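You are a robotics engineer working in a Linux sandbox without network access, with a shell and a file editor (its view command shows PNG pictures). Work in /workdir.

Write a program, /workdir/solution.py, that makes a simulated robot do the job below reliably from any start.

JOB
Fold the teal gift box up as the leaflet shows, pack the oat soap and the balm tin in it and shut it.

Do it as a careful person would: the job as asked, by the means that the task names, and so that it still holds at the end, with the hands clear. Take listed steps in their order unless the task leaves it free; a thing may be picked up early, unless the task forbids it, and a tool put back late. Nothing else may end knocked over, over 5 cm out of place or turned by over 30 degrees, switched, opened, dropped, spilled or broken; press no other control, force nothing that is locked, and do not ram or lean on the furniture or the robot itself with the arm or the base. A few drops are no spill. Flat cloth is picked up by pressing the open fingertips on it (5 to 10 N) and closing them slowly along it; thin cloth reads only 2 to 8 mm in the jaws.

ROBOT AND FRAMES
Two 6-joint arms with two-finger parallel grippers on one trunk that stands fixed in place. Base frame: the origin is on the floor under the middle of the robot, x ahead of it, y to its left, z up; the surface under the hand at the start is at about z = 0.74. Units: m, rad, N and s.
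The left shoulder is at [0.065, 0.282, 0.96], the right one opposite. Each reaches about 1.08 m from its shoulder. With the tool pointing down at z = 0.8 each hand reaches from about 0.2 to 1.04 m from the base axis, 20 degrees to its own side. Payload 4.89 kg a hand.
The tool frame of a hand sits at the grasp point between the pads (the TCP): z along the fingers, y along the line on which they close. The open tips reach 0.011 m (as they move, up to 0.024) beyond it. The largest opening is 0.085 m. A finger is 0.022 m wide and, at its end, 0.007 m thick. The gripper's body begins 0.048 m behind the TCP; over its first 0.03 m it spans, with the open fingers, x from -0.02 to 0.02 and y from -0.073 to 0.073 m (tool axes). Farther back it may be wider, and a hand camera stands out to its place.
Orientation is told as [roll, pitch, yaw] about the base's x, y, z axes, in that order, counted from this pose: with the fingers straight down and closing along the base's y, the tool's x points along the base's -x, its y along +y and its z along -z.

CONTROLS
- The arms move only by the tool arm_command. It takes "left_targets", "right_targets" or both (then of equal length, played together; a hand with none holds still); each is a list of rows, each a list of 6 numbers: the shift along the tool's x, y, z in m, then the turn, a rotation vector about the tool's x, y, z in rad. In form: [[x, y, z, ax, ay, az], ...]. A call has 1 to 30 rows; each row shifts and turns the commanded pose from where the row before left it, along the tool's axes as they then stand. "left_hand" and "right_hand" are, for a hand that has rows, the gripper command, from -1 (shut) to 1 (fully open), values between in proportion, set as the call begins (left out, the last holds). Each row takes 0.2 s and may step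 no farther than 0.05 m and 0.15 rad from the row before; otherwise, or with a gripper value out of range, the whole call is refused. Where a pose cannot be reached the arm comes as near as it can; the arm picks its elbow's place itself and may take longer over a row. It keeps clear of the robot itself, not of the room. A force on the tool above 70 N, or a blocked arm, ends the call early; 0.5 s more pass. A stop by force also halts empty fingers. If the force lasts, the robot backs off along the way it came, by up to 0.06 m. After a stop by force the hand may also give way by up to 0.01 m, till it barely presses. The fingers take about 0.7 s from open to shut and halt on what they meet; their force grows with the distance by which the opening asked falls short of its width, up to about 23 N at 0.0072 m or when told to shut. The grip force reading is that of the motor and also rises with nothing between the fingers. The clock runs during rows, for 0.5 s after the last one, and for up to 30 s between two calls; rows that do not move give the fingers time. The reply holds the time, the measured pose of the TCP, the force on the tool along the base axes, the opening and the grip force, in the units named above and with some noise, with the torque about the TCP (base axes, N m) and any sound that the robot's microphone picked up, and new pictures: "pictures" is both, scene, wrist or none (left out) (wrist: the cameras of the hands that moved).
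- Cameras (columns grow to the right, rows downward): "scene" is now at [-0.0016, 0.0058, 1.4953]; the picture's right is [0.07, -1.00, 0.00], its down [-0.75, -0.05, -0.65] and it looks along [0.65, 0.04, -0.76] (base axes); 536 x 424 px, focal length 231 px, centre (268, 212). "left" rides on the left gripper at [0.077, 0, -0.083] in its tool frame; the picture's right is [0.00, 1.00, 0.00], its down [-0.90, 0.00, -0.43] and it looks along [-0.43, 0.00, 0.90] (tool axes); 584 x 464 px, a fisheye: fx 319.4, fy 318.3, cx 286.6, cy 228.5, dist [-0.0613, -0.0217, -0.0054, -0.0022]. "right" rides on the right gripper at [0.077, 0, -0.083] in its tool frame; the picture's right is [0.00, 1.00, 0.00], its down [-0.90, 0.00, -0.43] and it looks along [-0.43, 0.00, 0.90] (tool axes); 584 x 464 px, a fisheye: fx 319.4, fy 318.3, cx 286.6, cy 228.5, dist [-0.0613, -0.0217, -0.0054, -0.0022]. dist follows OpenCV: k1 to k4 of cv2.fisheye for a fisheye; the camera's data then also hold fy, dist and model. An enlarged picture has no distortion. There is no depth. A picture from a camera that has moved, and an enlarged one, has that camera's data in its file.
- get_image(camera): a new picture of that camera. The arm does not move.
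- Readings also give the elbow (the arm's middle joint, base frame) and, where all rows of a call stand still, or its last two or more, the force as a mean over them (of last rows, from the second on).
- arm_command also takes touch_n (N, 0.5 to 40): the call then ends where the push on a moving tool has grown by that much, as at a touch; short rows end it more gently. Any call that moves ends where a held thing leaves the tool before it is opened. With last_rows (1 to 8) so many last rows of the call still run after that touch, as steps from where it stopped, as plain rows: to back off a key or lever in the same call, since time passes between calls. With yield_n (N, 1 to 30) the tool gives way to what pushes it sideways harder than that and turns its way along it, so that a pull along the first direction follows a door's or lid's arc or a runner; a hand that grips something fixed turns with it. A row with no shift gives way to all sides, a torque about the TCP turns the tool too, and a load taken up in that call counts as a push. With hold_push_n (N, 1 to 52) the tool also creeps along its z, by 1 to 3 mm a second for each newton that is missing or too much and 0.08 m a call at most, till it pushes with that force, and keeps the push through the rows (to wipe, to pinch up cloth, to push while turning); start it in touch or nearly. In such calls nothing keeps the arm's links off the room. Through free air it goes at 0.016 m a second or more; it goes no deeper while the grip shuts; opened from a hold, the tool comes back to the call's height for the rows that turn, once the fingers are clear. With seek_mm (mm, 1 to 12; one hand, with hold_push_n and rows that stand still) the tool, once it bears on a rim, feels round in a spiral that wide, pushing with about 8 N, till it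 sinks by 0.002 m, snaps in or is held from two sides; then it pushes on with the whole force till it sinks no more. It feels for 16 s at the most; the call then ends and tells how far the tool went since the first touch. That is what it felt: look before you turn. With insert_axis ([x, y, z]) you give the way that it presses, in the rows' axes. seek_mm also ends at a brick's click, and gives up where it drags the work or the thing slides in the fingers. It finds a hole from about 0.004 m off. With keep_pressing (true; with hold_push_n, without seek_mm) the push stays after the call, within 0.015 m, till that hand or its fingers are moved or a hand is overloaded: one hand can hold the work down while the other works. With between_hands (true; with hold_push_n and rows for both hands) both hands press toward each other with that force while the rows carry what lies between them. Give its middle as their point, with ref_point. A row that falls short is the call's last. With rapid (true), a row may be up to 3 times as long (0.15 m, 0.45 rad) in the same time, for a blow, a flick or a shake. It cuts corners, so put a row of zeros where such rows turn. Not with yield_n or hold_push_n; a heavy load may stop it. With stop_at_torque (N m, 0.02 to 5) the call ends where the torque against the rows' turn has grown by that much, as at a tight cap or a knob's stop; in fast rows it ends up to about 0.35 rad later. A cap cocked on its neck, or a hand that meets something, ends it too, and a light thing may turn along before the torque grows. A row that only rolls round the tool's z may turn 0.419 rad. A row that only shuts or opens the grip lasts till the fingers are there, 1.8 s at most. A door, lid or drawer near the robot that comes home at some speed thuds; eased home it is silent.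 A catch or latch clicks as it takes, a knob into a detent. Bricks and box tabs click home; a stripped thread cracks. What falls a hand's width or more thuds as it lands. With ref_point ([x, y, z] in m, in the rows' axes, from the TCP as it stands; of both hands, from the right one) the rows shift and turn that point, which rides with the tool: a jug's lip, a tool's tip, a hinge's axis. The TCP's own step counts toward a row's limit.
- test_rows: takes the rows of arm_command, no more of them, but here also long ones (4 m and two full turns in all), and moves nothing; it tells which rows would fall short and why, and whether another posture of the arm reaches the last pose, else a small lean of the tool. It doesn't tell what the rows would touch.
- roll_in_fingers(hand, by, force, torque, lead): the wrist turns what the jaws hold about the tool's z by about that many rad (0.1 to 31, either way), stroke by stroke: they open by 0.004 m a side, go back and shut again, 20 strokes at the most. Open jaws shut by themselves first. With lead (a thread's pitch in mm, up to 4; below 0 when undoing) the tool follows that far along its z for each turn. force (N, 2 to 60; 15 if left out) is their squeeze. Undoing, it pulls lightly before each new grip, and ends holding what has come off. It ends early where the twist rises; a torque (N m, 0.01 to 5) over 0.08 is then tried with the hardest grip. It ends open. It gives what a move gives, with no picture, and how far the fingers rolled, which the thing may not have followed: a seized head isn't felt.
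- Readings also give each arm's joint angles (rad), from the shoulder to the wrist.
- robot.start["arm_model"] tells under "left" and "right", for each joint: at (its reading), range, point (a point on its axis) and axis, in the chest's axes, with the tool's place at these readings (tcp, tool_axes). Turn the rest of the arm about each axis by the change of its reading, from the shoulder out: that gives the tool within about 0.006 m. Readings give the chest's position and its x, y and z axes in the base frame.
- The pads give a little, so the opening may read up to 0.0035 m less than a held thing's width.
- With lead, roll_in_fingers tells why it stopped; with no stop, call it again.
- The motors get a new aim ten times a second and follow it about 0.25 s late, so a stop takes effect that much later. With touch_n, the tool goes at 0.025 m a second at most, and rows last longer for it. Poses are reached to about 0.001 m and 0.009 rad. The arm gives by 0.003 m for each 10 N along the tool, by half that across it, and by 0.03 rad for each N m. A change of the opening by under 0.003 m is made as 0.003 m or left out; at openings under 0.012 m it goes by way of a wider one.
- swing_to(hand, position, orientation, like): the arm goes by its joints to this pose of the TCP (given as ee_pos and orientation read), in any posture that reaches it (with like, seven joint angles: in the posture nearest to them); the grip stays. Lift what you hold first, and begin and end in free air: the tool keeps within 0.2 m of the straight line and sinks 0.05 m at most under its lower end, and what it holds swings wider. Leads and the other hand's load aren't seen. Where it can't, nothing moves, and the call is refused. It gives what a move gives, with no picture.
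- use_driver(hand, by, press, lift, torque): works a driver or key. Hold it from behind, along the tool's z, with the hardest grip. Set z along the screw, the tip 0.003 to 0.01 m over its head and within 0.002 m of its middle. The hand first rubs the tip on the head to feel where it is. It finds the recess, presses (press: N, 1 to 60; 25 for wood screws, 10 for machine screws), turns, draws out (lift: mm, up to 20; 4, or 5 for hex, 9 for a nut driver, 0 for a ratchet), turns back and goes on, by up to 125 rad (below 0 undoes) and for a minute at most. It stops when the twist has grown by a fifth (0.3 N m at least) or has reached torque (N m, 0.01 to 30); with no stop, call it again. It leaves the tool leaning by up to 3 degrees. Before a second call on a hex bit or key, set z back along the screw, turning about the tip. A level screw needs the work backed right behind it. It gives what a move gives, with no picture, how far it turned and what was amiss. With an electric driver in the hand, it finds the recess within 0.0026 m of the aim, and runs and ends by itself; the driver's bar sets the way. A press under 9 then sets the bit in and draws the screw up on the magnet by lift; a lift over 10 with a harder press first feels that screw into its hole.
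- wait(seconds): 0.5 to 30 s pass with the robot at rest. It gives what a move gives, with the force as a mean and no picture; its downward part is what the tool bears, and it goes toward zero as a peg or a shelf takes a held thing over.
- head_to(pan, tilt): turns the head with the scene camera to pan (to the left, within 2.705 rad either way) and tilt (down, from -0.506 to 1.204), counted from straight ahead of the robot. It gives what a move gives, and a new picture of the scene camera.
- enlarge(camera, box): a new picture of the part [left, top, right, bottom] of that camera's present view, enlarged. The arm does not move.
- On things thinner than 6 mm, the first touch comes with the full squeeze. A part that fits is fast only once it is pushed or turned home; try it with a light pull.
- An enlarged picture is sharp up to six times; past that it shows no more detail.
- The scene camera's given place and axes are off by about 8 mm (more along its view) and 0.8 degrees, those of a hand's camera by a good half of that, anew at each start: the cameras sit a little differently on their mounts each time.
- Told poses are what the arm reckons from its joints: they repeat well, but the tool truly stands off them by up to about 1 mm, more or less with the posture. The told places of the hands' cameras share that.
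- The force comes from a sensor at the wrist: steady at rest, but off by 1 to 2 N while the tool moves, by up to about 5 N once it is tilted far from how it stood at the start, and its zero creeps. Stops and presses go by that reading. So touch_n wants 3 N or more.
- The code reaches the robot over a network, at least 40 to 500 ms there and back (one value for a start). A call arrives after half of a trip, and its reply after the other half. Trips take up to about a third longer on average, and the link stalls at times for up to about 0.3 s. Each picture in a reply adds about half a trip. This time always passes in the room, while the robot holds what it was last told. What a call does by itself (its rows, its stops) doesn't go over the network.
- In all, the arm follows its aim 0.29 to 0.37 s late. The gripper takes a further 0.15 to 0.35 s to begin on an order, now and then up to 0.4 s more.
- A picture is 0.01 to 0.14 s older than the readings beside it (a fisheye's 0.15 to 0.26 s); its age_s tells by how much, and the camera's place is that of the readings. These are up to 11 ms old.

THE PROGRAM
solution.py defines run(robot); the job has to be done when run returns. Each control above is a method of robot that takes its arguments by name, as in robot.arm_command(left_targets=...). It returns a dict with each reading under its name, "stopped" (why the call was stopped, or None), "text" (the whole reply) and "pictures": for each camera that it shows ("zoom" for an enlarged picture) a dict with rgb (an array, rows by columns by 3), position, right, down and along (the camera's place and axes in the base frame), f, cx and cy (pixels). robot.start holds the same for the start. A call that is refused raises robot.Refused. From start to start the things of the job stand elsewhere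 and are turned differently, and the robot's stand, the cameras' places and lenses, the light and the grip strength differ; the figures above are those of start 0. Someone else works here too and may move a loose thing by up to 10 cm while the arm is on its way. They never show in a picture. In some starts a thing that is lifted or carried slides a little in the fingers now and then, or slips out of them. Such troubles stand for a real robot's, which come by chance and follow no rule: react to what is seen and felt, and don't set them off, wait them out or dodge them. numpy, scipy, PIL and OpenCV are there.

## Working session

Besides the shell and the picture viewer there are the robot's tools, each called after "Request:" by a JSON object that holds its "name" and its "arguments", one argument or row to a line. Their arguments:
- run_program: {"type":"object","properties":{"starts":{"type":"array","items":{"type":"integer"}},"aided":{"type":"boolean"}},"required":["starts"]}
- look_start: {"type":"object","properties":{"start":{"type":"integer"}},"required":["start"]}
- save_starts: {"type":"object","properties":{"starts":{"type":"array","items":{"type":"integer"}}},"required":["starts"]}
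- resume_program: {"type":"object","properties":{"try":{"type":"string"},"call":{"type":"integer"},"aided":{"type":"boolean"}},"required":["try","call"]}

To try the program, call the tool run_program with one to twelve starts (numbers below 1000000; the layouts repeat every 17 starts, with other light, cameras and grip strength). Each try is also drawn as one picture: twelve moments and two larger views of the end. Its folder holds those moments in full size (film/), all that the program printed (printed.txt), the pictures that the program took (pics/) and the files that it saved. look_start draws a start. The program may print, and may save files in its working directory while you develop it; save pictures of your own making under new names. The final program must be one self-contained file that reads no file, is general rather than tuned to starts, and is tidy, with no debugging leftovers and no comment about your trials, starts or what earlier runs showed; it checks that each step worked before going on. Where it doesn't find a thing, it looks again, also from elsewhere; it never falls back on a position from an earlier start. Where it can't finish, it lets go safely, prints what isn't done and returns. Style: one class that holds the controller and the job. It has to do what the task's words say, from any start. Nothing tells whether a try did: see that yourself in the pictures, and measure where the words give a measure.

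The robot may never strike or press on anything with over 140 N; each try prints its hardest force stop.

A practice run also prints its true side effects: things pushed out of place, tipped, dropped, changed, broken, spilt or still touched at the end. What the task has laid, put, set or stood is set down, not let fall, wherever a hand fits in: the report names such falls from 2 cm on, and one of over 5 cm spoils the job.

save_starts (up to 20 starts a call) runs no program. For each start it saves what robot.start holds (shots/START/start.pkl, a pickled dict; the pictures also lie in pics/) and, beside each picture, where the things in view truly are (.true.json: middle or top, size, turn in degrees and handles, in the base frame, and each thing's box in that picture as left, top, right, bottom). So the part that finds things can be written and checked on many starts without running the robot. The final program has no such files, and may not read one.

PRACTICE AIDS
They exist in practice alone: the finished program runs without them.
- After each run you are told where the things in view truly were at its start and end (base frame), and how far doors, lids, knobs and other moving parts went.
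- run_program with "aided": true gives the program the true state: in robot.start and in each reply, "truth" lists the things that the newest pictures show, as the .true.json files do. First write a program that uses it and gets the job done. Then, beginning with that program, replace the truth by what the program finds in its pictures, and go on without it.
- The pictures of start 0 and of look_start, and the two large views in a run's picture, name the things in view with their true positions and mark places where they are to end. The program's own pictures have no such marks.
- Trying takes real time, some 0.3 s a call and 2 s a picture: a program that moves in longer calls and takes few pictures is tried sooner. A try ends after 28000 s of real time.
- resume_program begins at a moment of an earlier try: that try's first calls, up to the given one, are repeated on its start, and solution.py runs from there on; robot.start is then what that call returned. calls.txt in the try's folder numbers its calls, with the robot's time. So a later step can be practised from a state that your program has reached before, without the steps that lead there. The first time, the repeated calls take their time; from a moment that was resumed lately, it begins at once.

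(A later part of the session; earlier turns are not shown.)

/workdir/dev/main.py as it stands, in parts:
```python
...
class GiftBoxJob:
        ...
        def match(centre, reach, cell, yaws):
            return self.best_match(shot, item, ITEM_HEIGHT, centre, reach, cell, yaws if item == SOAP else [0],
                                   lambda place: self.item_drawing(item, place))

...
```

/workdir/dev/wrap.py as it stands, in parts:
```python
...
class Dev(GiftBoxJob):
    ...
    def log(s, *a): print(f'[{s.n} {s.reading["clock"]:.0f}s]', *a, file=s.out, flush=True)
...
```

Request:
{"name": "run_program", "arguments": {
  "starts": [41,42,44,45,46,47,48,49],
  "aided": true
}}

```text
start 41: the program ran to its end; ended at 959 s after 408 calls; force stops 0; side effects: none; picture: runs/049_start41/film.png
truly, at the start (base frame, m): teal gift box middle [0.747, -0.127, 0.741], turned -58.0 degrees; oat soap middle [0.791, 0.344, 0.749], turned 28.0 degrees; teal gift box inside top [0.751, -0.125, 0.743], turned -58.0 degrees; balm tin middle [0.735, -0.386, 0.749], turned -60.0 degrees; teal gift box left inner wall middle [0.645, 0.038, 0.741], turned to 0.0 degrees (shut 90.0, open 0.0); teal gift box left wall top middle [0.663, 0.008, 0.741], turned to 0.0 degrees (shut 90.0, open 0.0); teal gift box left outer wall middle [0.681, -0.021, 0.741], turned to -0.0 degrees (shut 90.0, open 0.0); teal gift box right front ear middle [0.736, -0.268, 0.741], turned to -0.0 degrees (shut 90.0, open 0.0); teal gift box left back ear middle [0.759, 0.014, 0.741], turned to 0.0 degrees (shut 90.0, open 0.0); teal gift box left front ear middle [0.616, -0.075, 0.741], turned to -0.0 degrees (shut 90.0, open 0.0); teal gift box front wall middle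 [0.675, -0.172, 0.741], turned to 0.0 degrees (shut 90.0, open 0.0); teal gift box left lid wing middle [0.836, 0.051, 0.741], turned to 0.0 degrees (shut 90.0, open 0.0); teal gift box right outer wall middle [0.813, -0.234, 0.741], turned to -0.0 degrees (shut 90.0, open 0.0); teal gift box right wall top middle [0.832, -0.263, 0.741], turned to 0.0 degrees (shut 90.0, open 0.0); teal gift box right inner wall middle [0.85, -0.292, 0.741], turned to 0.0 degrees (shut 90.0, open 0.0); teal gift box back wall middle [0.82, -0.082, 0.741], turned to -0.0 degrees (shut 90.0, open 0.0)
truly, at the end (base frame, m): teal gift box middle [0.653, 0.001, 0.741], turned -88.0 degrees; oat soap middle [0.659, 0.043, 0.752], turned -3.0 degrees; teal gift box left wall top middle [0.649, 0.091, 0.805], turned to 81.5 degrees (shut 90.0, open 0.0); teal gift box right wall top middle [0.656, -0.09, 0.805], turned to 81.6 degrees (shut 90.0, open 0.0); teal gift box left outer wall middle [0.649, 0.094, 0.773], turned to 89.6 degrees (shut 90.0, open 0.0); teal gift box right front ear middle [0.626, -0.091, 0.772], turned to 89.5 degrees (shut 90.0, open 0.0); teal gift box left front ear middle [0.619, 0.09, 0.772], turned to 89.5 degrees (shut 90.0, open 0.0); teal gift box right outer wall middle [0.656, -0.093, 0.773], turned to 89.6 degrees (shut 90.0, open 0.0); teal gift box left inner wall middle [0.65, 0.087, 0.775], turned to 97.8 degrees (shut 90.0, open 0.0); teal gift box left lid wing middle [0.651, 0.082, 0.779], turned to 91.1 degrees (shut 90.0, open 0.0); teal gift box right inner wall middle [0.656, -0.086, 0.775], turned to 97.7 degrees (shut 90.0, open 0.0); teal gift box right lid wing middle [0.657, -0.082, 0.779], turned to 89.2 degrees (shut 90.0, open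 0.0); teal gift box lid middle [0.653, 0.001, 0.802], turned to 91.3 degrees (shut 90.0, open 0.0); teal gift box front wall middle [0.598, -0.001, 0.773], turned to 89.2 degrees (shut 90.0, open 0.0); teal gift box tuck flap middle [0.601, -0.001, 0.772], turned to 88.3 degrees (shut 90.0, open 0.0); teal gift box back wall middle [0.706, 0.003, 0.773], turned to 91.2 degrees (shut 90.0, open 0.0)
truly, parts that move: teal gift box left inner wall turns from 90 (shut) to 0 (open) degrees: 0 at the start, 0 to 108.6 on the way, 97.8 at the end; teal gift box left wall top turns from 90 (shut) to 0 (open) degrees: 0 at the start, -0.1 to 98.1 on the way, 81.5 at the end; teal gift box left outer wall turns from 90 (shut) to 0 (open) degrees: -0 at the start, -0.5 to 90.4 on the way, 89.6 at the end; teal gift box right front ear turns from 90 (shut) to 0 (open) degrees: -0 at the start, -19.4 to 149.2 on the way, 89.5 at the end; teal gift box left back ear turns from 90 (shut) to 0 (open) degrees: 0 at the start, -22.6 to 142.7 on the way, 89.5 at the end; teal gift box left front ear turns from 90 (shut) to 0 (open) degrees: -0 at the start, -19.4 to 145.5 on the way, 89.5 at the end; teal gift box front wall turns from 90 (shut) to 0 (open) degrees: 0 at the start, 0 to 143.4 on the way, 89.2 at the end; teal gift box left lid wing turns from 90 (shut) to 0 (open) degrees: 0 at the start, 0 to 153.6 on the way, 91.1 at the end
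The box is folded, packed and shut.

start 42: the program ran to its end; ended at 938 s after 390 calls; force stops 0; side effects: none; picture: runs/049_start42/film.png
truly, at the start (base frame, m): teal gift box middle [0.763, 0.07, 0.741], turned -48.0 degrees; oat soap middle [0.81, 0.407, 0.749], turned -165.0 degrees; teal gift box inside top [0.766, 0.072, 0.743], turned -48.0 degrees; balm tin middle [0.721, -0.202, 0.749], turned -149.0 degrees; teal gift box right front ear middle [0.776, -0.071, 0.741], turned to -0.0 degrees (shut 90.0, open 0.0); teal gift box front wall middle [0.7, 0.013, 0.741], turned to 0.0 degrees (shut 90.0, open 0.0); teal gift box left inner wall middle [0.634, 0.214, 0.741], turned to 0.0 degrees (shut 90.0, open 0.0); teal gift box left wall top middle [0.657, 0.189, 0.741], turned to 0.0 degrees (shut 90.0, open 0.0); teal gift box right outer wall middle [0.846, -0.024, 0.741], turned to -0.0 degrees (shut 90.0, open 0.0); teal gift box right wall top middle [0.87, -0.05, 0.741], turned to 0.0 degrees (shut 90.0, open 0.0); teal gift box right inner wall middle [0.893, -0.075, 0.741], turned to 0.0 degrees (shut 90.0, open 0.0); teal gift box left back ear middle [0.75, 0.21, 0.741], turned to 0.0 degrees (shut 90.0, open 0.0); teal gift box left outer wall middle [0.68, 0.163, 0.741], turned to -0.0 degrees (shut 90.0, open 0.0); teal gift box left front ear middle [0.625, 0.098, 0.741], turned to -0.0 degrees (shut 90.0, open 0.0); teal gift box left lid wing middle [0.819, 0.261, 0.741], turned to 0.0 degrees (shut 90.0, open 0.0); teal gift box right back ear middle [0.902, 0.041, 0.741], turned to 0.0 degrees (shut 90.0, open 0.0)
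truly, at the end (base frame, m): teal gift box middle [0.653, 0.002, 0.741], turned -90.0 degrees; oat soap middle [0.659, 0.042, 0.752], turned 175.0 degrees; teal gift box left wall top middle [0.653, 0.093, 0.805], turned to 82.0 degrees (shut 90.0, open 0.0); teal gift box right wall top middle [0.654, -0.088, 0.805], turned to 81.6 degrees (shut 90.0, open 0.0); teal gift box left outer wall middle [0.653, 0.096, 0.773], turned to 89.6 degrees (shut 90.0, open 0.0); teal gift box right outer wall middle [0.654, -0.091, 0.773], turned to 89.6 degrees (shut 90.0, open 0.0); teal gift box right front ear middle [0.623, -0.088, 0.772], turned to 89.5 degrees (shut 90.0, open 0.0); teal gift box left inner wall middle [0.653, 0.089, 0.774], turned to 97.3 degrees (shut 90.0, open 0.0); teal gift box left lid wing middle [0.654, 0.084, 0.78], turned to 91.6 degrees (shut 90.0, open 0.0); teal gift box right inner wall middle [0.654, -0.084, 0.775], turned to 97.7 degrees (shut 90.0, open 0.0); teal gift box right lid wing middle [0.654, -0.08, 0.78], turned to 89.4 degrees (shut 90.0, open 0.0); teal gift box lid middle [0.654, 0.002, 0.803], turned to 90.3 degrees (shut 90.0, open 0.0); teal gift box tuck flap middle [0.602, 0.002, 0.774], turned to 89.3 degrees (shut 90.0, open 0.0); teal gift box front wall middle [0.599, 0.002, 0.773], turned to 89.2 degrees (shut 90.0, open 0.0); teal gift box back wall middle [0.707, 0.003, 0.773], turned to 91.2 degrees (shut 90.0, open 0.0)
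truly, parts that move: teal gift box right front ear turns from 90 (shut) to 0 (open) degrees: -0 at the start, -18.9 to 146.6 on the way, 89.5 at the end; teal gift box front wall turns from 90 (shut) to 0 (open) degrees: 0 at the start, 0 to 143.2 on the way, 89.2 at the end; teal gift box left inner wall turns from 90 (shut) to 0 (open) degrees: 0 at the start, 0 to 109.7 on the way, 97.3 at the end; teal gift box left wall top turns from 90 (shut) to 0 (open) degrees: 0 at the start, -0.1 to 99.2 on the way, 82 at the end; teal gift box right outer wall turns from 90 (shut) to 0 (open) degrees: -0 at the start, -0.1 to 90.4 on the way, 89.6 at the end; teal gift box right wall top turns from 90 (shut) to 0 (open) degrees: 0 at the start, 0 to 99.5 on the way, 81.6 at the end; teal gift box right inner wall turns from 90 (shut) to 0 (open) degrees: 0 at the start, 0 to 108.9 on the way, 97.7 at the end; teal gift box left back ear turns from 90 (shut) to 0 (open) degrees: 0 at the start, -27.1 to 144.9 on the way, 89.5 at the end
The box is folded, packed and shut.

start 44: the program ran to its end; ended at 796 s after 396 calls; force stops 0; side effects: none; picture: runs/049_start44/film.png
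truly, at the start (base frame, m): teal gift box middle [0.676, -0.154, 0.741], turned -40.0 degrees; oat soap middle [0.782, 0.267, 0.749], turned 169.0 degrees; teal gift box inside top [0.678, -0.151, 0.743], turned -40.0 degrees; balm tin middle [0.587, -0.351, 0.749], turned 59.0 degrees; teal gift box left front ear middle [0.534, -0.146, 0.741], turned to -0.0 degrees (shut 90.0, open 0.0); teal gift box front wall middle [0.621, -0.22, 0.741], turned to 0.0 degrees (shut 90.0, open 0.0); teal gift box right front ear middle [0.709, -0.291, 0.741], turned to -0.0 degrees (shut 90.0, open 0.0); teal gift box left outer wall middle [0.579, -0.074, 0.741], turned to -0.0 degrees (shut 90.0, open 0.0); teal gift box left wall top middle [0.553, -0.052, 0.741], turned to 0.0 degrees (shut 90.0, open 0.0); teal gift box left inner wall middle [0.526, -0.03, 0.741], turned to 0.0 degrees (shut 90.0, open 0.0); teal gift box right outer wall middle [0.772, -0.234, 0.741], turned to -0.0 degrees (shut 90.0, open 0.0)
truly, at the end (base frame, m): teal gift box middle [0.554, 0.0, 0.741], turned -88.0 degrees; oat soap middle [0.561, 0.041, 0.752], turned 177.0 degrees; teal gift box right wall top middle [0.557, -0.09, 0.805], turned to 81.5 degrees (shut 90.0, open 0.0); teal gift box left wall top middle [0.552, 0.09, 0.805], turned to 80.9 degrees (shut 90.0, open 0.0); teal gift box right outer wall middle [0.557, -0.094, 0.773], turned to 89.6 degrees (shut 90.0, open 0.0); teal gift box left outer wall middle [0.552, 0.093, 0.773], turned to 89.6 degrees (shut 90.0, open 0.0); teal gift box right inner wall middle [0.557, -0.087, 0.775], turned to 97.8 degrees (shut 90.0, open 0.0); teal gift box left inner wall middle [0.552, 0.086, 0.775], turned to 98.4 degrees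 (shut 90.0, open 0.0); teal gift box right lid wing middle [0.557, -0.083, 0.779], turned to 89.1 degrees (shut 90.0, open 0.0); teal gift box left lid wing middle [0.553, 0.082, 0.779], turned to 89.1 degrees (shut 90.0, open 0.0); teal gift box lid middle [0.554, 0.0, 0.802], turned to 91.2 degrees (shut 90.0, open 0.0); teal gift box front wall middle [0.5, -0.002, 0.773], turned to 89.2 degrees (shut 90.0, open 0.0); teal gift box tuck flap middle [0.503, -0.002, 0.772], turned to 88.4 degrees (shut 90.0, open 0.0); teal gift box back wall middle [0.607, 0.001, 0.773], turned to 91.2 degrees (shut 90.0, open 0.0)
truly, parts that move: teal gift box left front ear turns from 90 (shut) to 0 (open) degrees: -0 at the start, -23.2 to 146.1 on the way, 89.5 at the end; teal gift box front wall turns from 90 (shut) to 0 (open) degrees: 0 at the start, 0 to 144.8 on the way, 89.2 at the end; teal gift box right front ear turns from 90 (shut) to 0 (open) degrees: -0 at the start, -23.2 to 148.2 on the way, 89.5 at the end; teal gift box left outer wall turns from 90 (shut) to 0 (open) degrees: -0 at the start, -0.5 to 90.4 on the way, 89.6 at the end; teal gift box left wall top turns from 90 (shut) to 0 (open) degrees: 0 at the start, -0.1 to 96.9 on the way, 80.9 at the end; teal gift box left inner wall turns from 90 (shut) to 0 (open) degrees: 0 at the start, 0 to 110.3 on the way, 98.4 at the end; teal gift box right outer wall turns from 90 (shut) to 0 (open) degrees: -0 at the start, -0 to 90.4 on the way, 89.6 at the end; teal gift box left lid wing turns from 90 (shut) to 0 (open) degrees: 0 at the start, 0 to 148.1 on the way, 89.1 at the end
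The box is folded, packed and shut.

start 45: the program ran to its end; ended at 847 s after 384 calls; force stops 0; side effects: none; picture: runs/049_start45/film.png
truly, at the start (base frame, m): teal gift box middle [0.728, 0.119, 0.741], turned -74.0 degrees; oat soap middle [0.607, 0.388, 0.749], turned -78.0 degrees; teal gift box inside top [0.732, 0.12, 0.743], turned -74.0 degrees; balm tin middle [0.77, -0.168, 0.749], turned -34.0 degrees; teal gift box left inner wall middle [0.675, 0.305, 0.741], turned to 0.0 degrees (shut 90.0, open 0.0); teal gift box right inner wall middle [0.782, -0.068, 0.741], turned to 0.0 degrees (shut 90.0, open 0.0); teal gift box right front ear middle [0.679, -0.014, 0.741], turned to -0.0 degrees (shut 90.0, open 0.0); teal gift box left wall top middle [0.684, 0.272, 0.741], turned to 0.0 degrees (shut 90.0, open 0.0); teal gift box right wall top middle [0.773, -0.035, 0.741], turned to 0.0 degrees (shut 90.0, open 0.0); teal gift box left front ear middle [0.616, 0.205, 0.741], turned to -0.0 degrees (shut 90.0, open 0.0); teal gift box left outer wall middle [0.694, 0.239, 0.741], turned to -0.0 degrees (shut 90.0, open 0.0); teal gift box right outer wall middle [0.763, -0.001, 0.741], turned to -0.0 degrees (shut 90.0, open 0.0); teal gift box left back ear middle [0.778, 0.251, 0.741], turned to 0.0 degrees (shut 90.0, open 0.0); teal gift box right back ear middle [0.841, 0.033, 0.741], turned to 0.0 degrees (shut 90.0, open 0.0); teal gift box front wall middle [0.647, 0.095, 0.741], turned to 0.0 degrees (shut 90.0, open 0.0); teal gift box left lid wing middle [0.862, 0.267, 0.741], turned to 0.0 degrees (shut 90.0, open 0.0)
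truly, at the end (base frame, m): teal gift box middle [0.602, -0.002, 0.741], turned -93.0 degrees; oat soap middle [0.61, 0.036, 0.752], turned -7.0 degrees; balm tin middle [0.61, -0.03, 0.752], turned -36.0 degrees; teal gift box right wall top middle [0.598, -0.093, 0.805], turned to 80.6 degrees (shut 90.0, open 0.0); teal gift box left wall top middle [0.607, 0.088, 0.805], turned to 82.3 degrees (shut 90.0, open 0.0); teal gift box right outer wall middle [0.598, -0.096, 0.773], turned to 89.6 degrees (shut 90.0, open 0.0); teal gift box right front ear middle [0.568, -0.091, 0.772], turned to 89.5 degrees (shut 90.0, open 0.0); teal gift box right inner wall middle [0.598, -0.089, 0.775], turned to 98.6 degrees (shut 90.0, open 0.0); teal gift box left outer wall middle [0.607, 0.091, 0.773], turned to 89.6 degrees (shut 90.0, open 0.0); teal gift box right lid wing middle [0.599, -0.084, 0.78], turned to 90.2 degrees (shut 90.0, open 0.0); teal gift box left inner wall middle [0.607, 0.084, 0.774], turned to 97.0 degrees (shut 90.0, open 0.0); teal gift box left lid wing middle [0.607, 0.079, 0.78], turned to 90.8 degrees (shut 90.0, open 0.0); teal gift box lid middle [0.603, -0.002, 0.803], turned to 90.2 degrees (shut 90.0, open 0.0); teal gift box tuck flap middle [0.551, 0.0, 0.774], turned to 89.4 degrees (shut 90.0, open 0.0); teal gift box front wall middle [0.548, 0.0, 0.773], turned to 89.2 degrees (shut 90.0, open 0.0); teal gift box back wall middle [0.656, -0.005, 0.773], turned to 91.2 degrees (shut 90.0, open 0.0)
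truly, parts that move: teal gift box left inner wall turns from 90 (shut) to 0 (open) degrees: 0 at the start, 0 to 110 on the way, 97 at the end; teal gift box right inner wall turns from 90 (shut) to 0 (open) degrees: 0 at the start, 0 to 110 on the way, 98.6 at the end; teal gift box right front ear turns from 90 (shut) to 0 (open) degrees: -0 at the start, -17.6 to 147.1 on the way, 89.5 at the end; teal gift box left wall top turns from 90 (shut) to 0 (open) degrees: 0 at the start, -0.1 to 98.9 on the way, 82.3 at the end; teal gift box right wall top turns from 90 (shut) to 0 (open) degrees: 0 at the start, -0.1 to 99.5 on the way, 80.6 at the end; teal gift box left front ear turns from 90 (shut) to 0 (open) degrees: -0 at the start, -17.6 to 150.7 on the way, 89.5 at the end; teal gift box left outer wall turns from 90 (shut) to 0 (open) degrees: -0 at the start, -0.3 to 90.4 on the way, 89.6 at the end; teal gift box right outer wall turns from 90 (shut) to 0 (open) degrees: -0 at the start, -0 to 90.4 on the way, 89.6 at the end
The box is folded, packed and shut.

start 46: the program ran to its end; ended at 912 s after 384 calls; force stops 0; side effects: none; picture: runs/049_start46/film.png
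truly, at the start (base frame, m): teal gift box middle [0.684, -0.056, 0.741], turned -74.0 degrees; oat soap middle [0.82, 0.281, 0.749], turned -22.0 degrees; teal gift box inside top [0.688, -0.055, 0.743], turned -74.0 degrees; balm tin middle [0.919, -0.249, 0.749], turned -51.0 degrees; teal gift box right front ear middle [0.635, -0.189, 0.741], turned to -0.0 degrees (shut 90.0, open 0.0); teal gift box right inner wall middle [0.738, -0.243, 0.741], turned to 0.0 degrees (shut 90.0, open 0.0); teal gift box right wall top middle [0.729, -0.21, 0.741], turned to 0.0 degrees (shut 90.0, open 0.0); teal gift box right outer wall middle [0.719, -0.176, 0.741], turned to -0.0 degrees (shut 90.0, open 0.0); teal gift box left inner wall middle [0.63, 0.13, 0.741], turned to 0.0 degrees (shut 90.0, open 0.0); teal gift box front wall middle [0.602, -0.08, 0.741], turned to -0.0 degrees (shut 90.0, open 0.0); teal gift box left wall top middle [0.64, 0.097, 0.741], turned to 0.0 degrees (shut 90.0, open 0.0); teal gift box right back ear middle [0.797, -0.142, 0.741], turned to 0.0 degrees (shut 90.0, open 0.0); teal gift box left outer wall middle [0.649, 0.064, 0.741], turned to -0.0 degrees (shut 90.0, open 0.0); teal gift box left back ear middle [0.733, 0.076, 0.741], turned to 0.0 degrees (shut 90.0, open 0.0); teal gift box left lid wing middle [0.818, 0.092, 0.741], turned to 0.0 degrees (shut 90.0, open 0.0); teal gift box back wall middle [0.766, -0.032, 0.741], turned to -0.0 degrees (shut 90.0, open 0.0)
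truly, at the end (base frame, m): teal gift box middle [0.653, 0.002, 0.741], turned -90.0 degrees; oat soap middle [0.662, 0.043, 0.752], turned -5.0 degrees; teal gift box inside top [0.657, 0.002, 0.743], turned -90.0 degrees; balm tin middle [0.66, -0.024, 0.752], turned -55.0 degrees; teal gift box left wall top middle [0.653, 0.092, 0.805], turned to 81.7 degrees (shut 90.0, open 0.0); teal gift box right wall top middle [0.653, -0.089, 0.805], turned to 81.4 degrees (shut 90.0, open 0.0); teal gift box left outer wall middle [0.653, 0.095, 0.773], turned to 89.6 degrees (shut 90.0, open 0.0); teal gift box right outer wall middle [0.653, -0.092, 0.773], turned to 89.6 degrees (shut 90.0, open 0.0); teal gift box right front ear middle [0.623, -0.089, 0.772], turned to 89.5 degrees (shut 90.0, open 0.0); teal gift box left inner wall middle [0.653, 0.088, 0.775], turned to 97.6 degrees (shut 90.0, open 0.0); teal gift box left lid wing middle [0.654, 0.084, 0.779], turned to 89.6 degrees (shut 90.0, open 0.0); teal gift box right inner wall middle [0.653, -0.085, 0.775], turned to 97.9 degrees (shut 90.0, open 0.0); teal gift box right lid wing middle [0.654, -0.081, 0.779], turned to 89.3 degrees (shut 90.0, open 0.0); teal gift box lid middle [0.653, 0.002, 0.802], turned to 91.3 degrees (shut 90.0, open 0.0); teal gift box front wall middle [0.598, 0.001, 0.773], turned to 89.2 degrees (shut 90.0, open 0.0); teal gift box tuck flap middle [0.601, 0.001, 0.772], turned to 88.2 degrees (shut 90.0, open 0.0)
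truly, parts that move: teal gift box right front ear turns from 90 (shut) to 0 (open) degrees: -0 at the start, -18.1 to 146.7 on the way, 89.5 at the end; teal gift box right inner wall turns from 90 (shut) to 0 (open) degrees: 0 at the start, 0 to 110 on the way, 97.9 at the end; teal gift box right wall top turns from 90 (shut) to 0 (open) degrees: 0 at the start, -0.1 to 99.5 on the way, 81.4 at the end; teal gift box right outer wall turns from 90 (shut) to 0 (open) degrees: -0 at the start, -0 to 90.4 on the way, 89.6 at the end; teal gift box left inner wall turns from 90 (shut) to 0 (open) degrees: 0 at the start, 0 to 110 on the way, 97.6 at the end; teal gift box front wall turns from 90 (shut) to 0 (open) degrees: -0 at the start, -0 to 142.9 on the way, 89.2 at the end; teal gift box left wall top turns from 90 (shut) to 0 (open) degrees: 0 at the start, -0.1 to 99.3 on the way, 81.7 at the end; teal gift box right back ear turns from 90 (shut) to 0 (open) degrees: 0 at the start, -26.1 to 143.8 on the way, 89.5 at the end
The box is folded, packed and shut.

start 47: the program ran to its end; ended at 886 s after 421 calls; force stops 0; side effects: none; picture: runs/049_start47/film.png
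truly, at the start (base frame, m): teal gift box middle [0.625, -0.059, 0.741], turned -86.0 degrees; oat soap middle [0.769, 0.23, 0.749], turned -104.0 degrees; teal gift box inside top [0.629, -0.059, 0.743], turned -86.0 degrees; balm tin middle [0.658, -0.347, 0.749], turned -82.0 degrees; teal gift box right front ear middle [0.55, -0.179, 0.741], turned to -0.0 degrees (shut 90.0, open 0.0); teal gift box left inner wall middle [0.61, 0.134, 0.741], turned to 0.0 degrees (shut 90.0, open 0.0); teal gift box right wall top middle [0.637, -0.219, 0.741], turned to 0.0 degrees (shut 90.0, open 0.0); teal gift box right inner wall middle [0.64, -0.253, 0.741], turned to 0.0 degrees (shut 90.0, open 0.0); teal gift box right outer wall middle [0.634, -0.184, 0.741], turned to -0.0 degrees (shut 90.0, open 0.0); teal gift box left wall top middle [0.613, 0.1, 0.741], turned to 0.0 degrees (shut 90.0, open 0.0); teal gift box left outer wall middle [0.615, 0.065, 0.741], turned to -0.0 degrees (shut 90.0, open 0.0); teal gift box left front ear middle [0.532, 0.048, 0.741], turned to -0.0 degrees (shut 90.0, open 0.0); teal gift box front wall middle [0.54, -0.066, 0.741], turned to 0.0 degrees (shut 90.0, open 0.0); teal gift box right back ear middle [0.717, -0.166, 0.741], turned to 0.0 degrees (shut 90.0, open 0.0); teal gift box left back ear middle [0.7, 0.06, 0.741], turned to 0.0 degrees (shut 90.0, open 0.0); teal gift box back wall middle [0.71, -0.053, 0.741], turned to -0.0 degrees (shut 90.0, open 0.0)
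truly, at the end (base frame, m): teal gift box middle [0.555, -0.001, 0.741], turned -91.0 degrees; oat soap middle [0.562, 0.04, 0.752], turned 174.0 degrees; teal gift box inside top [0.559, -0.001, 0.743], turned -91.0 degrees; balm tin middle [0.563, -0.027, 0.752], turned -84.0 degrees; teal gift box right wall top middle [0.554, -0.091, 0.805], turned to 82.4 degrees (shut 90.0, open 0.0); teal gift box left wall top middle [0.556, 0.089, 0.805], turned to 80.7 degrees (shut 90.0, open 0.0); teal gift box right outer wall middle [0.553, -0.095, 0.773], turned to 89.6 degrees (shut 90.0, open 0.0); teal gift box right front ear middle [0.523, -0.091, 0.772], turned to 89.5 degrees (shut 90.0, open 0.0); teal gift box left outer wall middle [0.556, 0.092, 0.773], turned to 89.6 degrees (shut 90.0, open 0.0); teal gift box right inner wall middle [0.554, -0.087, 0.774], turned to 96.9 degrees (shut 90.0, open 0.0); teal gift box right lid wing middle [0.555, -0.083, 0.779], turned to 89.1 degrees (shut 90.0, open 0.0); teal gift box left inner wall middle [0.556, 0.085, 0.775], turned to 98.6 degrees (shut 90.0, open 0.0); teal gift box left lid wing middle [0.557, 0.081, 0.779], turned to 89.1 degrees (shut 90.0, open 0.0); teal gift box right back ear middle [0.583, -0.092, 0.771], turned to 89.5 degrees (shut 90.0, open 0.0); teal gift box lid middle [0.555, -0.001, 0.803], turned to 90.9 degrees (shut 90.0, open 0.0); teal gift box tuck flap middle [0.503, 0.0, 0.773], turned to 88.7 degrees (shut 90.0, open 0.0)
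truly, parts that move: teal gift box right front ear turns from 90 (shut) to 0 (open) degrees: -0 at the start, -21.9 to 145.8 on the way, 89.5 at the end; teal gift box left inner wall turns from 90 (shut) to 0 (open) degrees: 0 at the start, 0 to 113.2 on the way, 98.6 at the end; teal gift box right wall top turns from 90 (shut) to 0 (open) degrees: 0 at the start, -0.1 to 99.4 on the way, 82.4 at the end; teal gift box right inner wall turns from 90 (shut) to 0 (open) degrees: 0 at the start, 0 to 112 on the way, 96.9 at the end; teal gift box right outer wall turns from 90 (shut) to 0 (open) degrees: -0 at the start, -0 to 90.4 on the way, 89.6 at the end; teal gift box left wall top turns from 90 (shut) to 0 (open) degrees: 0 at the start, -0.2 to 98.5 on the way, 80.7 at the end; teal gift box left outer wall turns from 90 (shut) to 0 (open) degrees: -0 at the start, -0.4 to 90.4 on the way, 89.6 at the end; teal gift box left front ear turns from 90 (shut) to 0 (open) degrees: -0 at the start, -21.9 to 144.2 on the way, 89.5 at the end
The box is folded, packed and shut.

start 48: the program ran to its end; ended at 952 s after 392 calls; force stops 0; side effects: none; picture: runs/049_start48/film.png
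truly, at the start (base frame, m): teal gift box middle [0.719, 0.005, 0.741], turned 74.0 degrees; oat soap middle [0.678, 0.362, 0.749], turned 166.0 degrees; teal gift box inside top [0.715, 0.006, 0.743], turned 74.0 degrees; balm tin middle [0.61, -0.336, 0.749], turned 110.0 degrees; teal gift box right inner wall middle [0.772, 0.192, 0.741], turned to 0.0 degrees (shut 90.0, open 0.0); teal gift box right wall top middle [0.762, 0.159, 0.741], turned to 0.0 degrees (shut 90.0, open 0.0); teal gift box right back ear middle [0.669, 0.138, 0.741], turned to 0.0 degrees (shut 90.0, open 0.0); teal gift box right outer wall middle [0.753, 0.125, 0.741], turned to -0.0 degrees (shut 90.0, open 0.0); teal gift box right lid wing middle [0.584, 0.153, 0.741], turned to 0.0 degrees (shut 90.0, open 0.0); teal gift box left back ear middle [0.607, -0.081, 0.741], turned to 0.0 degrees (shut 90.0, open 0.0); teal gift box left lid wing middle [0.527, -0.05, 0.741], turned to 0.0 degrees (shut 90.0, open 0.0); teal gift box right front ear middle [0.831, 0.092, 0.741], turned to -0.0 degrees (shut 90.0, open 0.0); teal gift box left inner wall middle [0.666, -0.182, 0.741], turned to 0.0 degrees (shut 90.0, open 0.0); teal gift box left wall top middle [0.675, -0.149, 0.741], turned to 0.0 degrees (shut 90.0, open 0.0); teal gift box left outer wall middle [0.685, -0.115, 0.741], turned to -0.0 degrees (shut 90.0, open 0.0); teal gift box back wall middle [0.636, 0.028, 0.741], turned to -0.0 degrees (shut 90.0, open 0.0)
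truly, at the end (base frame, m): teal gift box middle [0.56, 0.006, 0.741], turned -90.0 degrees; oat soap middle [0.568, 0.048, 0.752], turned 175.0 degrees; teal gift box left wall top middle [0.561, 0.096, 0.805], turned to 81.9 degrees (shut 90.0, open 0.0); teal gift box right wall top middle [0.56, -0.084, 0.805], turned to 82.0 degrees (shut 90.0, open 0.0); teal gift box left outer wall middle [0.561, 0.1, 0.773], turned to 89.6 degrees (shut 90.0, open 0.0); teal gift box left inner wall middle [0.561, 0.093, 0.774], turned to 97.4 degrees (shut 90.0, open 0.0); teal gift box left lid wing middle [0.562, 0.089, 0.779], turned to 89.1 degrees (shut 90.0, open 0.0); teal gift box right front ear middle [0.53, -0.084, 0.772], turned to 89.5 degrees (shut 90.0, open 0.0); teal gift box right outer wall middle [0.56, -0.087, 0.773], turned to 89.6 degrees (shut 90.0, open 0.0); teal gift box right inner wall middle [0.56, -0.08, 0.774], turned to 97.3 degrees (shut 90.0, open 0.0); teal gift box right lid wing middle [0.561, -0.076, 0.779], turned to 89.1 degrees (shut 90.0, open 0.0); teal gift box lid middle [0.561, 0.006, 0.802], turned to 91.3 degrees (shut 90.0, open 0.0); teal gift box front wall middle [0.506, 0.006, 0.773], turned to 89.2 degrees (shut 90.0, open 0.0); teal gift box tuck flap middle [0.509, 0.006, 0.772], turned to 88.3 degrees (shut 90.0, open 0.0); teal gift box back wall middle [0.614, 0.006, 0.773], turned to 91.2 degrees (shut 90.0, open 0.0)
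truly, parts that move: teal gift box right inner wall turns from 90 (shut) to 0 (open) degrees: 0 at the start, 0 to 109.6 on the way, 97.3 at the end; teal gift box right wall top turns from 90 (shut) to 0 (open) degrees: 0 at the start, -0.1 to 99.5 on the way, 82 at the end; teal gift box right back ear turns from 90 (shut) to 0 (open) degrees: 0 at the start, -24.1 to 144.5 on the way, 89.5 at the end; teal gift box right outer wall turns from 90 (shut) to 0 (open) degrees: -0 at the start, -0 to 90.4 on the way, 89.6 at the end; teal gift box right lid wing turns from 90 (shut) to 0 (open) degrees: 0 at the start, 0 to 150.5 on the way, 89.1 at the end; teal gift box left back ear turns from 90 (shut) to 0 (open) degrees: 0 at the start, -24.1 to 141.2 on the way, 89.5 at the end; teal gift box left lid wing turns from 90 (shut) to 0 (open) degrees: 0 at the start, 0 to 147.5 on the way, 89.1 at the end; teal gift box right front ear turns from 90 (shut) to 0 (open) degrees: -0 at the start, -23.8 to 147.1 on the way, 89.5 at the end
The box is folded, packed and shut.

start 49: the program ran to its end; ended at 836 s after 382 calls; force stops 0; side effects: none; picture: runs/049_start49/film.png
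truly, at the start (base frame, m): teal gift box middle [0.686, 0.082, 0.741], turned -103.0 degrees; oat soap middle [0.843, 0.288, 0.749], turned -70.0 degrees; teal gift box inside top [0.69, 0.081, 0.743], turned -103.0 degrees; balm tin middle [0.653, -0.281, 0.749], turned 107.0 degrees; teal gift box left front ear middle [0.629, 0.211, 0.741], turned to -0.0 degrees (shut 90.0, open 0.0); teal gift box left wall top middle [0.721, 0.238, 0.741], turned to 0.0 degrees (shut 90.0, open 0.0); teal gift box left outer wall middle [0.714, 0.204, 0.741], turned to -0.0 degrees (shut 90.0, open 0.0); teal gift box left inner wall middle [0.729, 0.271, 0.741], turned to 0.0 degrees (shut 90.0, open 0.0); teal gift box right inner wall middle [0.643, -0.107, 0.741], turned to 0.0 degrees (shut 90.0, open 0.0); teal gift box right wall top middle [0.651, -0.074, 0.741], turned to 0.0 degrees (shut 90.0, open 0.0); teal gift box right front ear middle [0.579, -0.01, 0.741], turned to -0.0 degrees (shut 90.0, open 0.0); teal gift box front wall middle [0.603, 0.101, 0.741], turned to 0.0 degrees (shut 90.0, open 0.0); teal gift box right outer wall middle [0.658, -0.04, 0.741], turned to -0.0 degrees (shut 90.0, open 0.0); teal gift box left back ear middle [0.793, 0.174, 0.741], turned to 0.0 degrees (shut 90.0, open 0.0); teal gift box right back ear middle [0.743, -0.048, 0.741], turned to 0.0 degrees (shut 90.0, open 0.0); teal gift box back wall middle [0.77, 0.063, 0.741], turned to -0.0 degrees (shut 90.0, open 0.0)
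truly, at the end (base frame, m): teal gift box middle [0.611, -0.003, 0.741], turned -92.0 degrees; oat soap middle [0.62, 0.039, 0.752], turned -7.0 degrees; teal gift box right wall top middle [0.607, -0.093, 0.805], turned to 80.6 degrees (shut 90.0, open 0.0); teal gift box left wall top middle [0.615, 0.087, 0.805], turned to 81.6 degrees (shut 90.0, open 0.0); teal gift box right outer wall middle [0.607, -0.096, 0.773], turned to 89.6 degrees (shut 90.0, open 0.0); teal gift box right front ear middle [0.576, -0.092, 0.772], turned to 89.5 degrees (shut 90.0, open 0.0); teal gift box left front ear middle [0.584, 0.089, 0.772], turned to 89.5 degrees (shut 90.0, open 0.0); teal gift box right inner wall middle [0.607, -0.089, 0.775], turned to 98.6 degrees (shut 90.0, open 0.0); teal gift box left outer wall middle [0.615, 0.091, 0.773], turned to 89.6 degrees (shut 90.0, open 0.0); teal gift box right lid wing middle [0.608, -0.085, 0.779], turned to 89.4 degrees (shut 90.0, open 0.0); teal gift box left inner wall middle [0.615, 0.084, 0.775], turned to 97.7 degrees (shut 90.0, open 0.0); teal gift box left lid wing middle [0.615, 0.079, 0.779], turned to 89.2 degrees (shut 90.0, open 0.0); teal gift box lid middle [0.611, -0.003, 0.803], turned to 90.9 degrees (shut 90.0, open 0.0); teal gift box tuck flap middle [0.559, -0.001, 0.773], turned to 88.7 degrees (shut 90.0, open 0.0); teal gift box front wall middle [0.556, 0.0, 0.773], turned to 89.2 degrees (shut 90.0, open 0.0); teal gift box back wall middle [0.664, -0.005, 0.773], turned to 91.2 degrees (shut 90.0, open 0.0)
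truly, parts that move: teal gift box left front ear turns from 90 (shut) to 0 (open) degrees: -0 at the start, -23.4 to 148.6 on the way, 89.5 at the end; teal gift box left wall top turns from 90 (shut) to 0 (open) degrees: 0 at the start, -0.1 to 98 on the way, 81.6 at the end; teal gift box left outer wall turns from 90 (shut) to 0 (open) degrees: -0 at the start, -0 to 90.4 on the way, 89.6 at the end; teal gift box left inner wall turns from 90 (shut) to 0 (open) degrees: 0 at the start, 0 to 108.7 on the way, 97.7 at the end; teal gift box right inner wall turns from 90 (shut) to 0 (open) degrees: 0 at the start, 0 to 109.9 on the way, 98.6 at the end; teal gift box right wall top turns from 90 (shut) to 0 (open) degrees: 0 at the start, 0 to 99.5 on the way, 80.6 at the end; teal gift box right front ear turns from 90 (shut) to 0 (open) degrees: -0 at the start, -23.4 to 148.2 on the way, 89.5 at the end; teal gift box front wall turns from 90 (shut) to 0 (open) degrees: 0 at the start, 0 to 144.8 on the way, 89.2 at the end
The box is folded, packed and shut.
```

```bash
cd /workdir/dev; cat > fm.py <<'EOF'
"""fm.py RUNS: per-step max force / err at call ends, retries"""
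import sys,glob,re,collections,numpy as np
F=collections.defaultdict(list)
for p in sys.argv[1].split(','):
  for run in sorted(glob.glob(f'/workdir/runs/{p}*')):
    cnt=collections.Counter(); last=None; stops=[]
    for l in open(run+'/log.txt'):
        m=re.match(r'\[(\d+) \d+s\] (\w+):\d+ [LR] \(.*?\) err \((.*?)\) F \((.*?)\) w[\d.-]+ ?(.*)',l)
        if m:
            F[m[2]].append((np.linalg.norm(eval(m[4])),np.linalg.norm(eval(m[3])),run.split('/')[-1]+':'+m[1]))
            if m[5] and m[2] not in('feel','feel_table'): stops.append(m[2]+':'+m[5][:45])
        if 'SURVEY' in l: cnt['survey']+=1
        if 'SPOT' in l: cnt['spot']+=1
        if 'TROUBLE' in l: stops.append(l.strip()[:80])
    print(run.split('/')[-1],dict(cnt),[s for s in stops if 'touch' not in s or 'pack' not in s and 'set_aside' not in s])
for k,v in F.items():
    a=max(v); b=max(v,key=lambda x:x[1])
    if a[0]>8: print(k,'F %.0f'%a[0],a[2],'| err %.1f'%b[1],b[2])
EOF
python3 fm.py 049 | cut -c1-260; grep -h "SPOT" ../runs/049*/log.txt | awk '{print $4,$5,$6,$7}' | sort | awk '{k=$1" "$2" "$3; v[k]=v[k]" "$4} END{for(k in v) print k":"v[k]}' | cut -c1-220
```

```text
049_start41 {'spot': 14, 'survey': 20} ['set_aside:stopped in row 1 (left hand): the force on th', 'pack:stopped in row 1 (left hand): the force on th']
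049_start42 {'spot': 13, 'survey': 18} []
049_start44 {'spot': 11, 'survey': 19} []
049_start45 {'spot': 11, 'survey': 19} []
049_start46 {'spot': 11, 'survey': 19} ['set_aside:stopped in row 1 (right hand): the force on t', 'pack:stopped in row 1 (left hand): the force on th']
049_start47 {'spot': 14, 'survey': 20} ['pack:stopped in row 1 (left hand): the force on th']
049_start48 {'spot': 11, 'survey': 20} ['pack:stopped in row 1 (right hand): the force on t']
049_start49 {'spot': 11, 'survey': 19} ['set_aside:stopped in row 1 (right hand): the force on t']
press_down F 22 049_start42:174 | err 8.2 049_start45:169
drag F 15 049_start48:90 | err 6.8 049_start45:120
fold_front_wall F 17 049_start44:121 | err 5.9 049_start41:157
pinch_front_wall F 19 049_start42:190 | err 7.1 049_start45:185
fold_back_wall F 20 049_start47:171 | err 10.5 049_start47:171
roll_side F 19 049_start45:266 | err 8.5 049_start47:282
oat soap scene: 0.51 0.56 0.57 0.58 0.59 0.61 0.64 0.65
balm tin left: 0.00 0.00 0.00 0.00 0.00 0.00 0.00 0.00 0.00 0.00
balm tin scene: 0.78 0.79 0.79 0.81 0.81 0.82 0.83 0.83
oat soap left: 0.69 0.72 0.73 0.74 0.74 0.75 0.75 0.75 0.75 0.76 0.76 0.76 0.76 0.77 0.77 0.77 0.78 0.78 0.78 0.79 0.79 0.79 0.80 0.80 0.80 0.81 0.82 0.85 0.86 0.86 0.86 0.87 0.88 0.92
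balm tin right: 0.91 0.91 0.91 0.91 0.91 0.91 0.91 0.91 0.91 0.91 0.91 0.91 0.91 0.92 0.92 0.92 0.92 0.92 0.92 0.92 0.92 0.92 0.92 0.92 0.92 0.92 0.92 0.93 0.93 0.94 0.96 0.96 0.97 0.97 0.97 0.97
```

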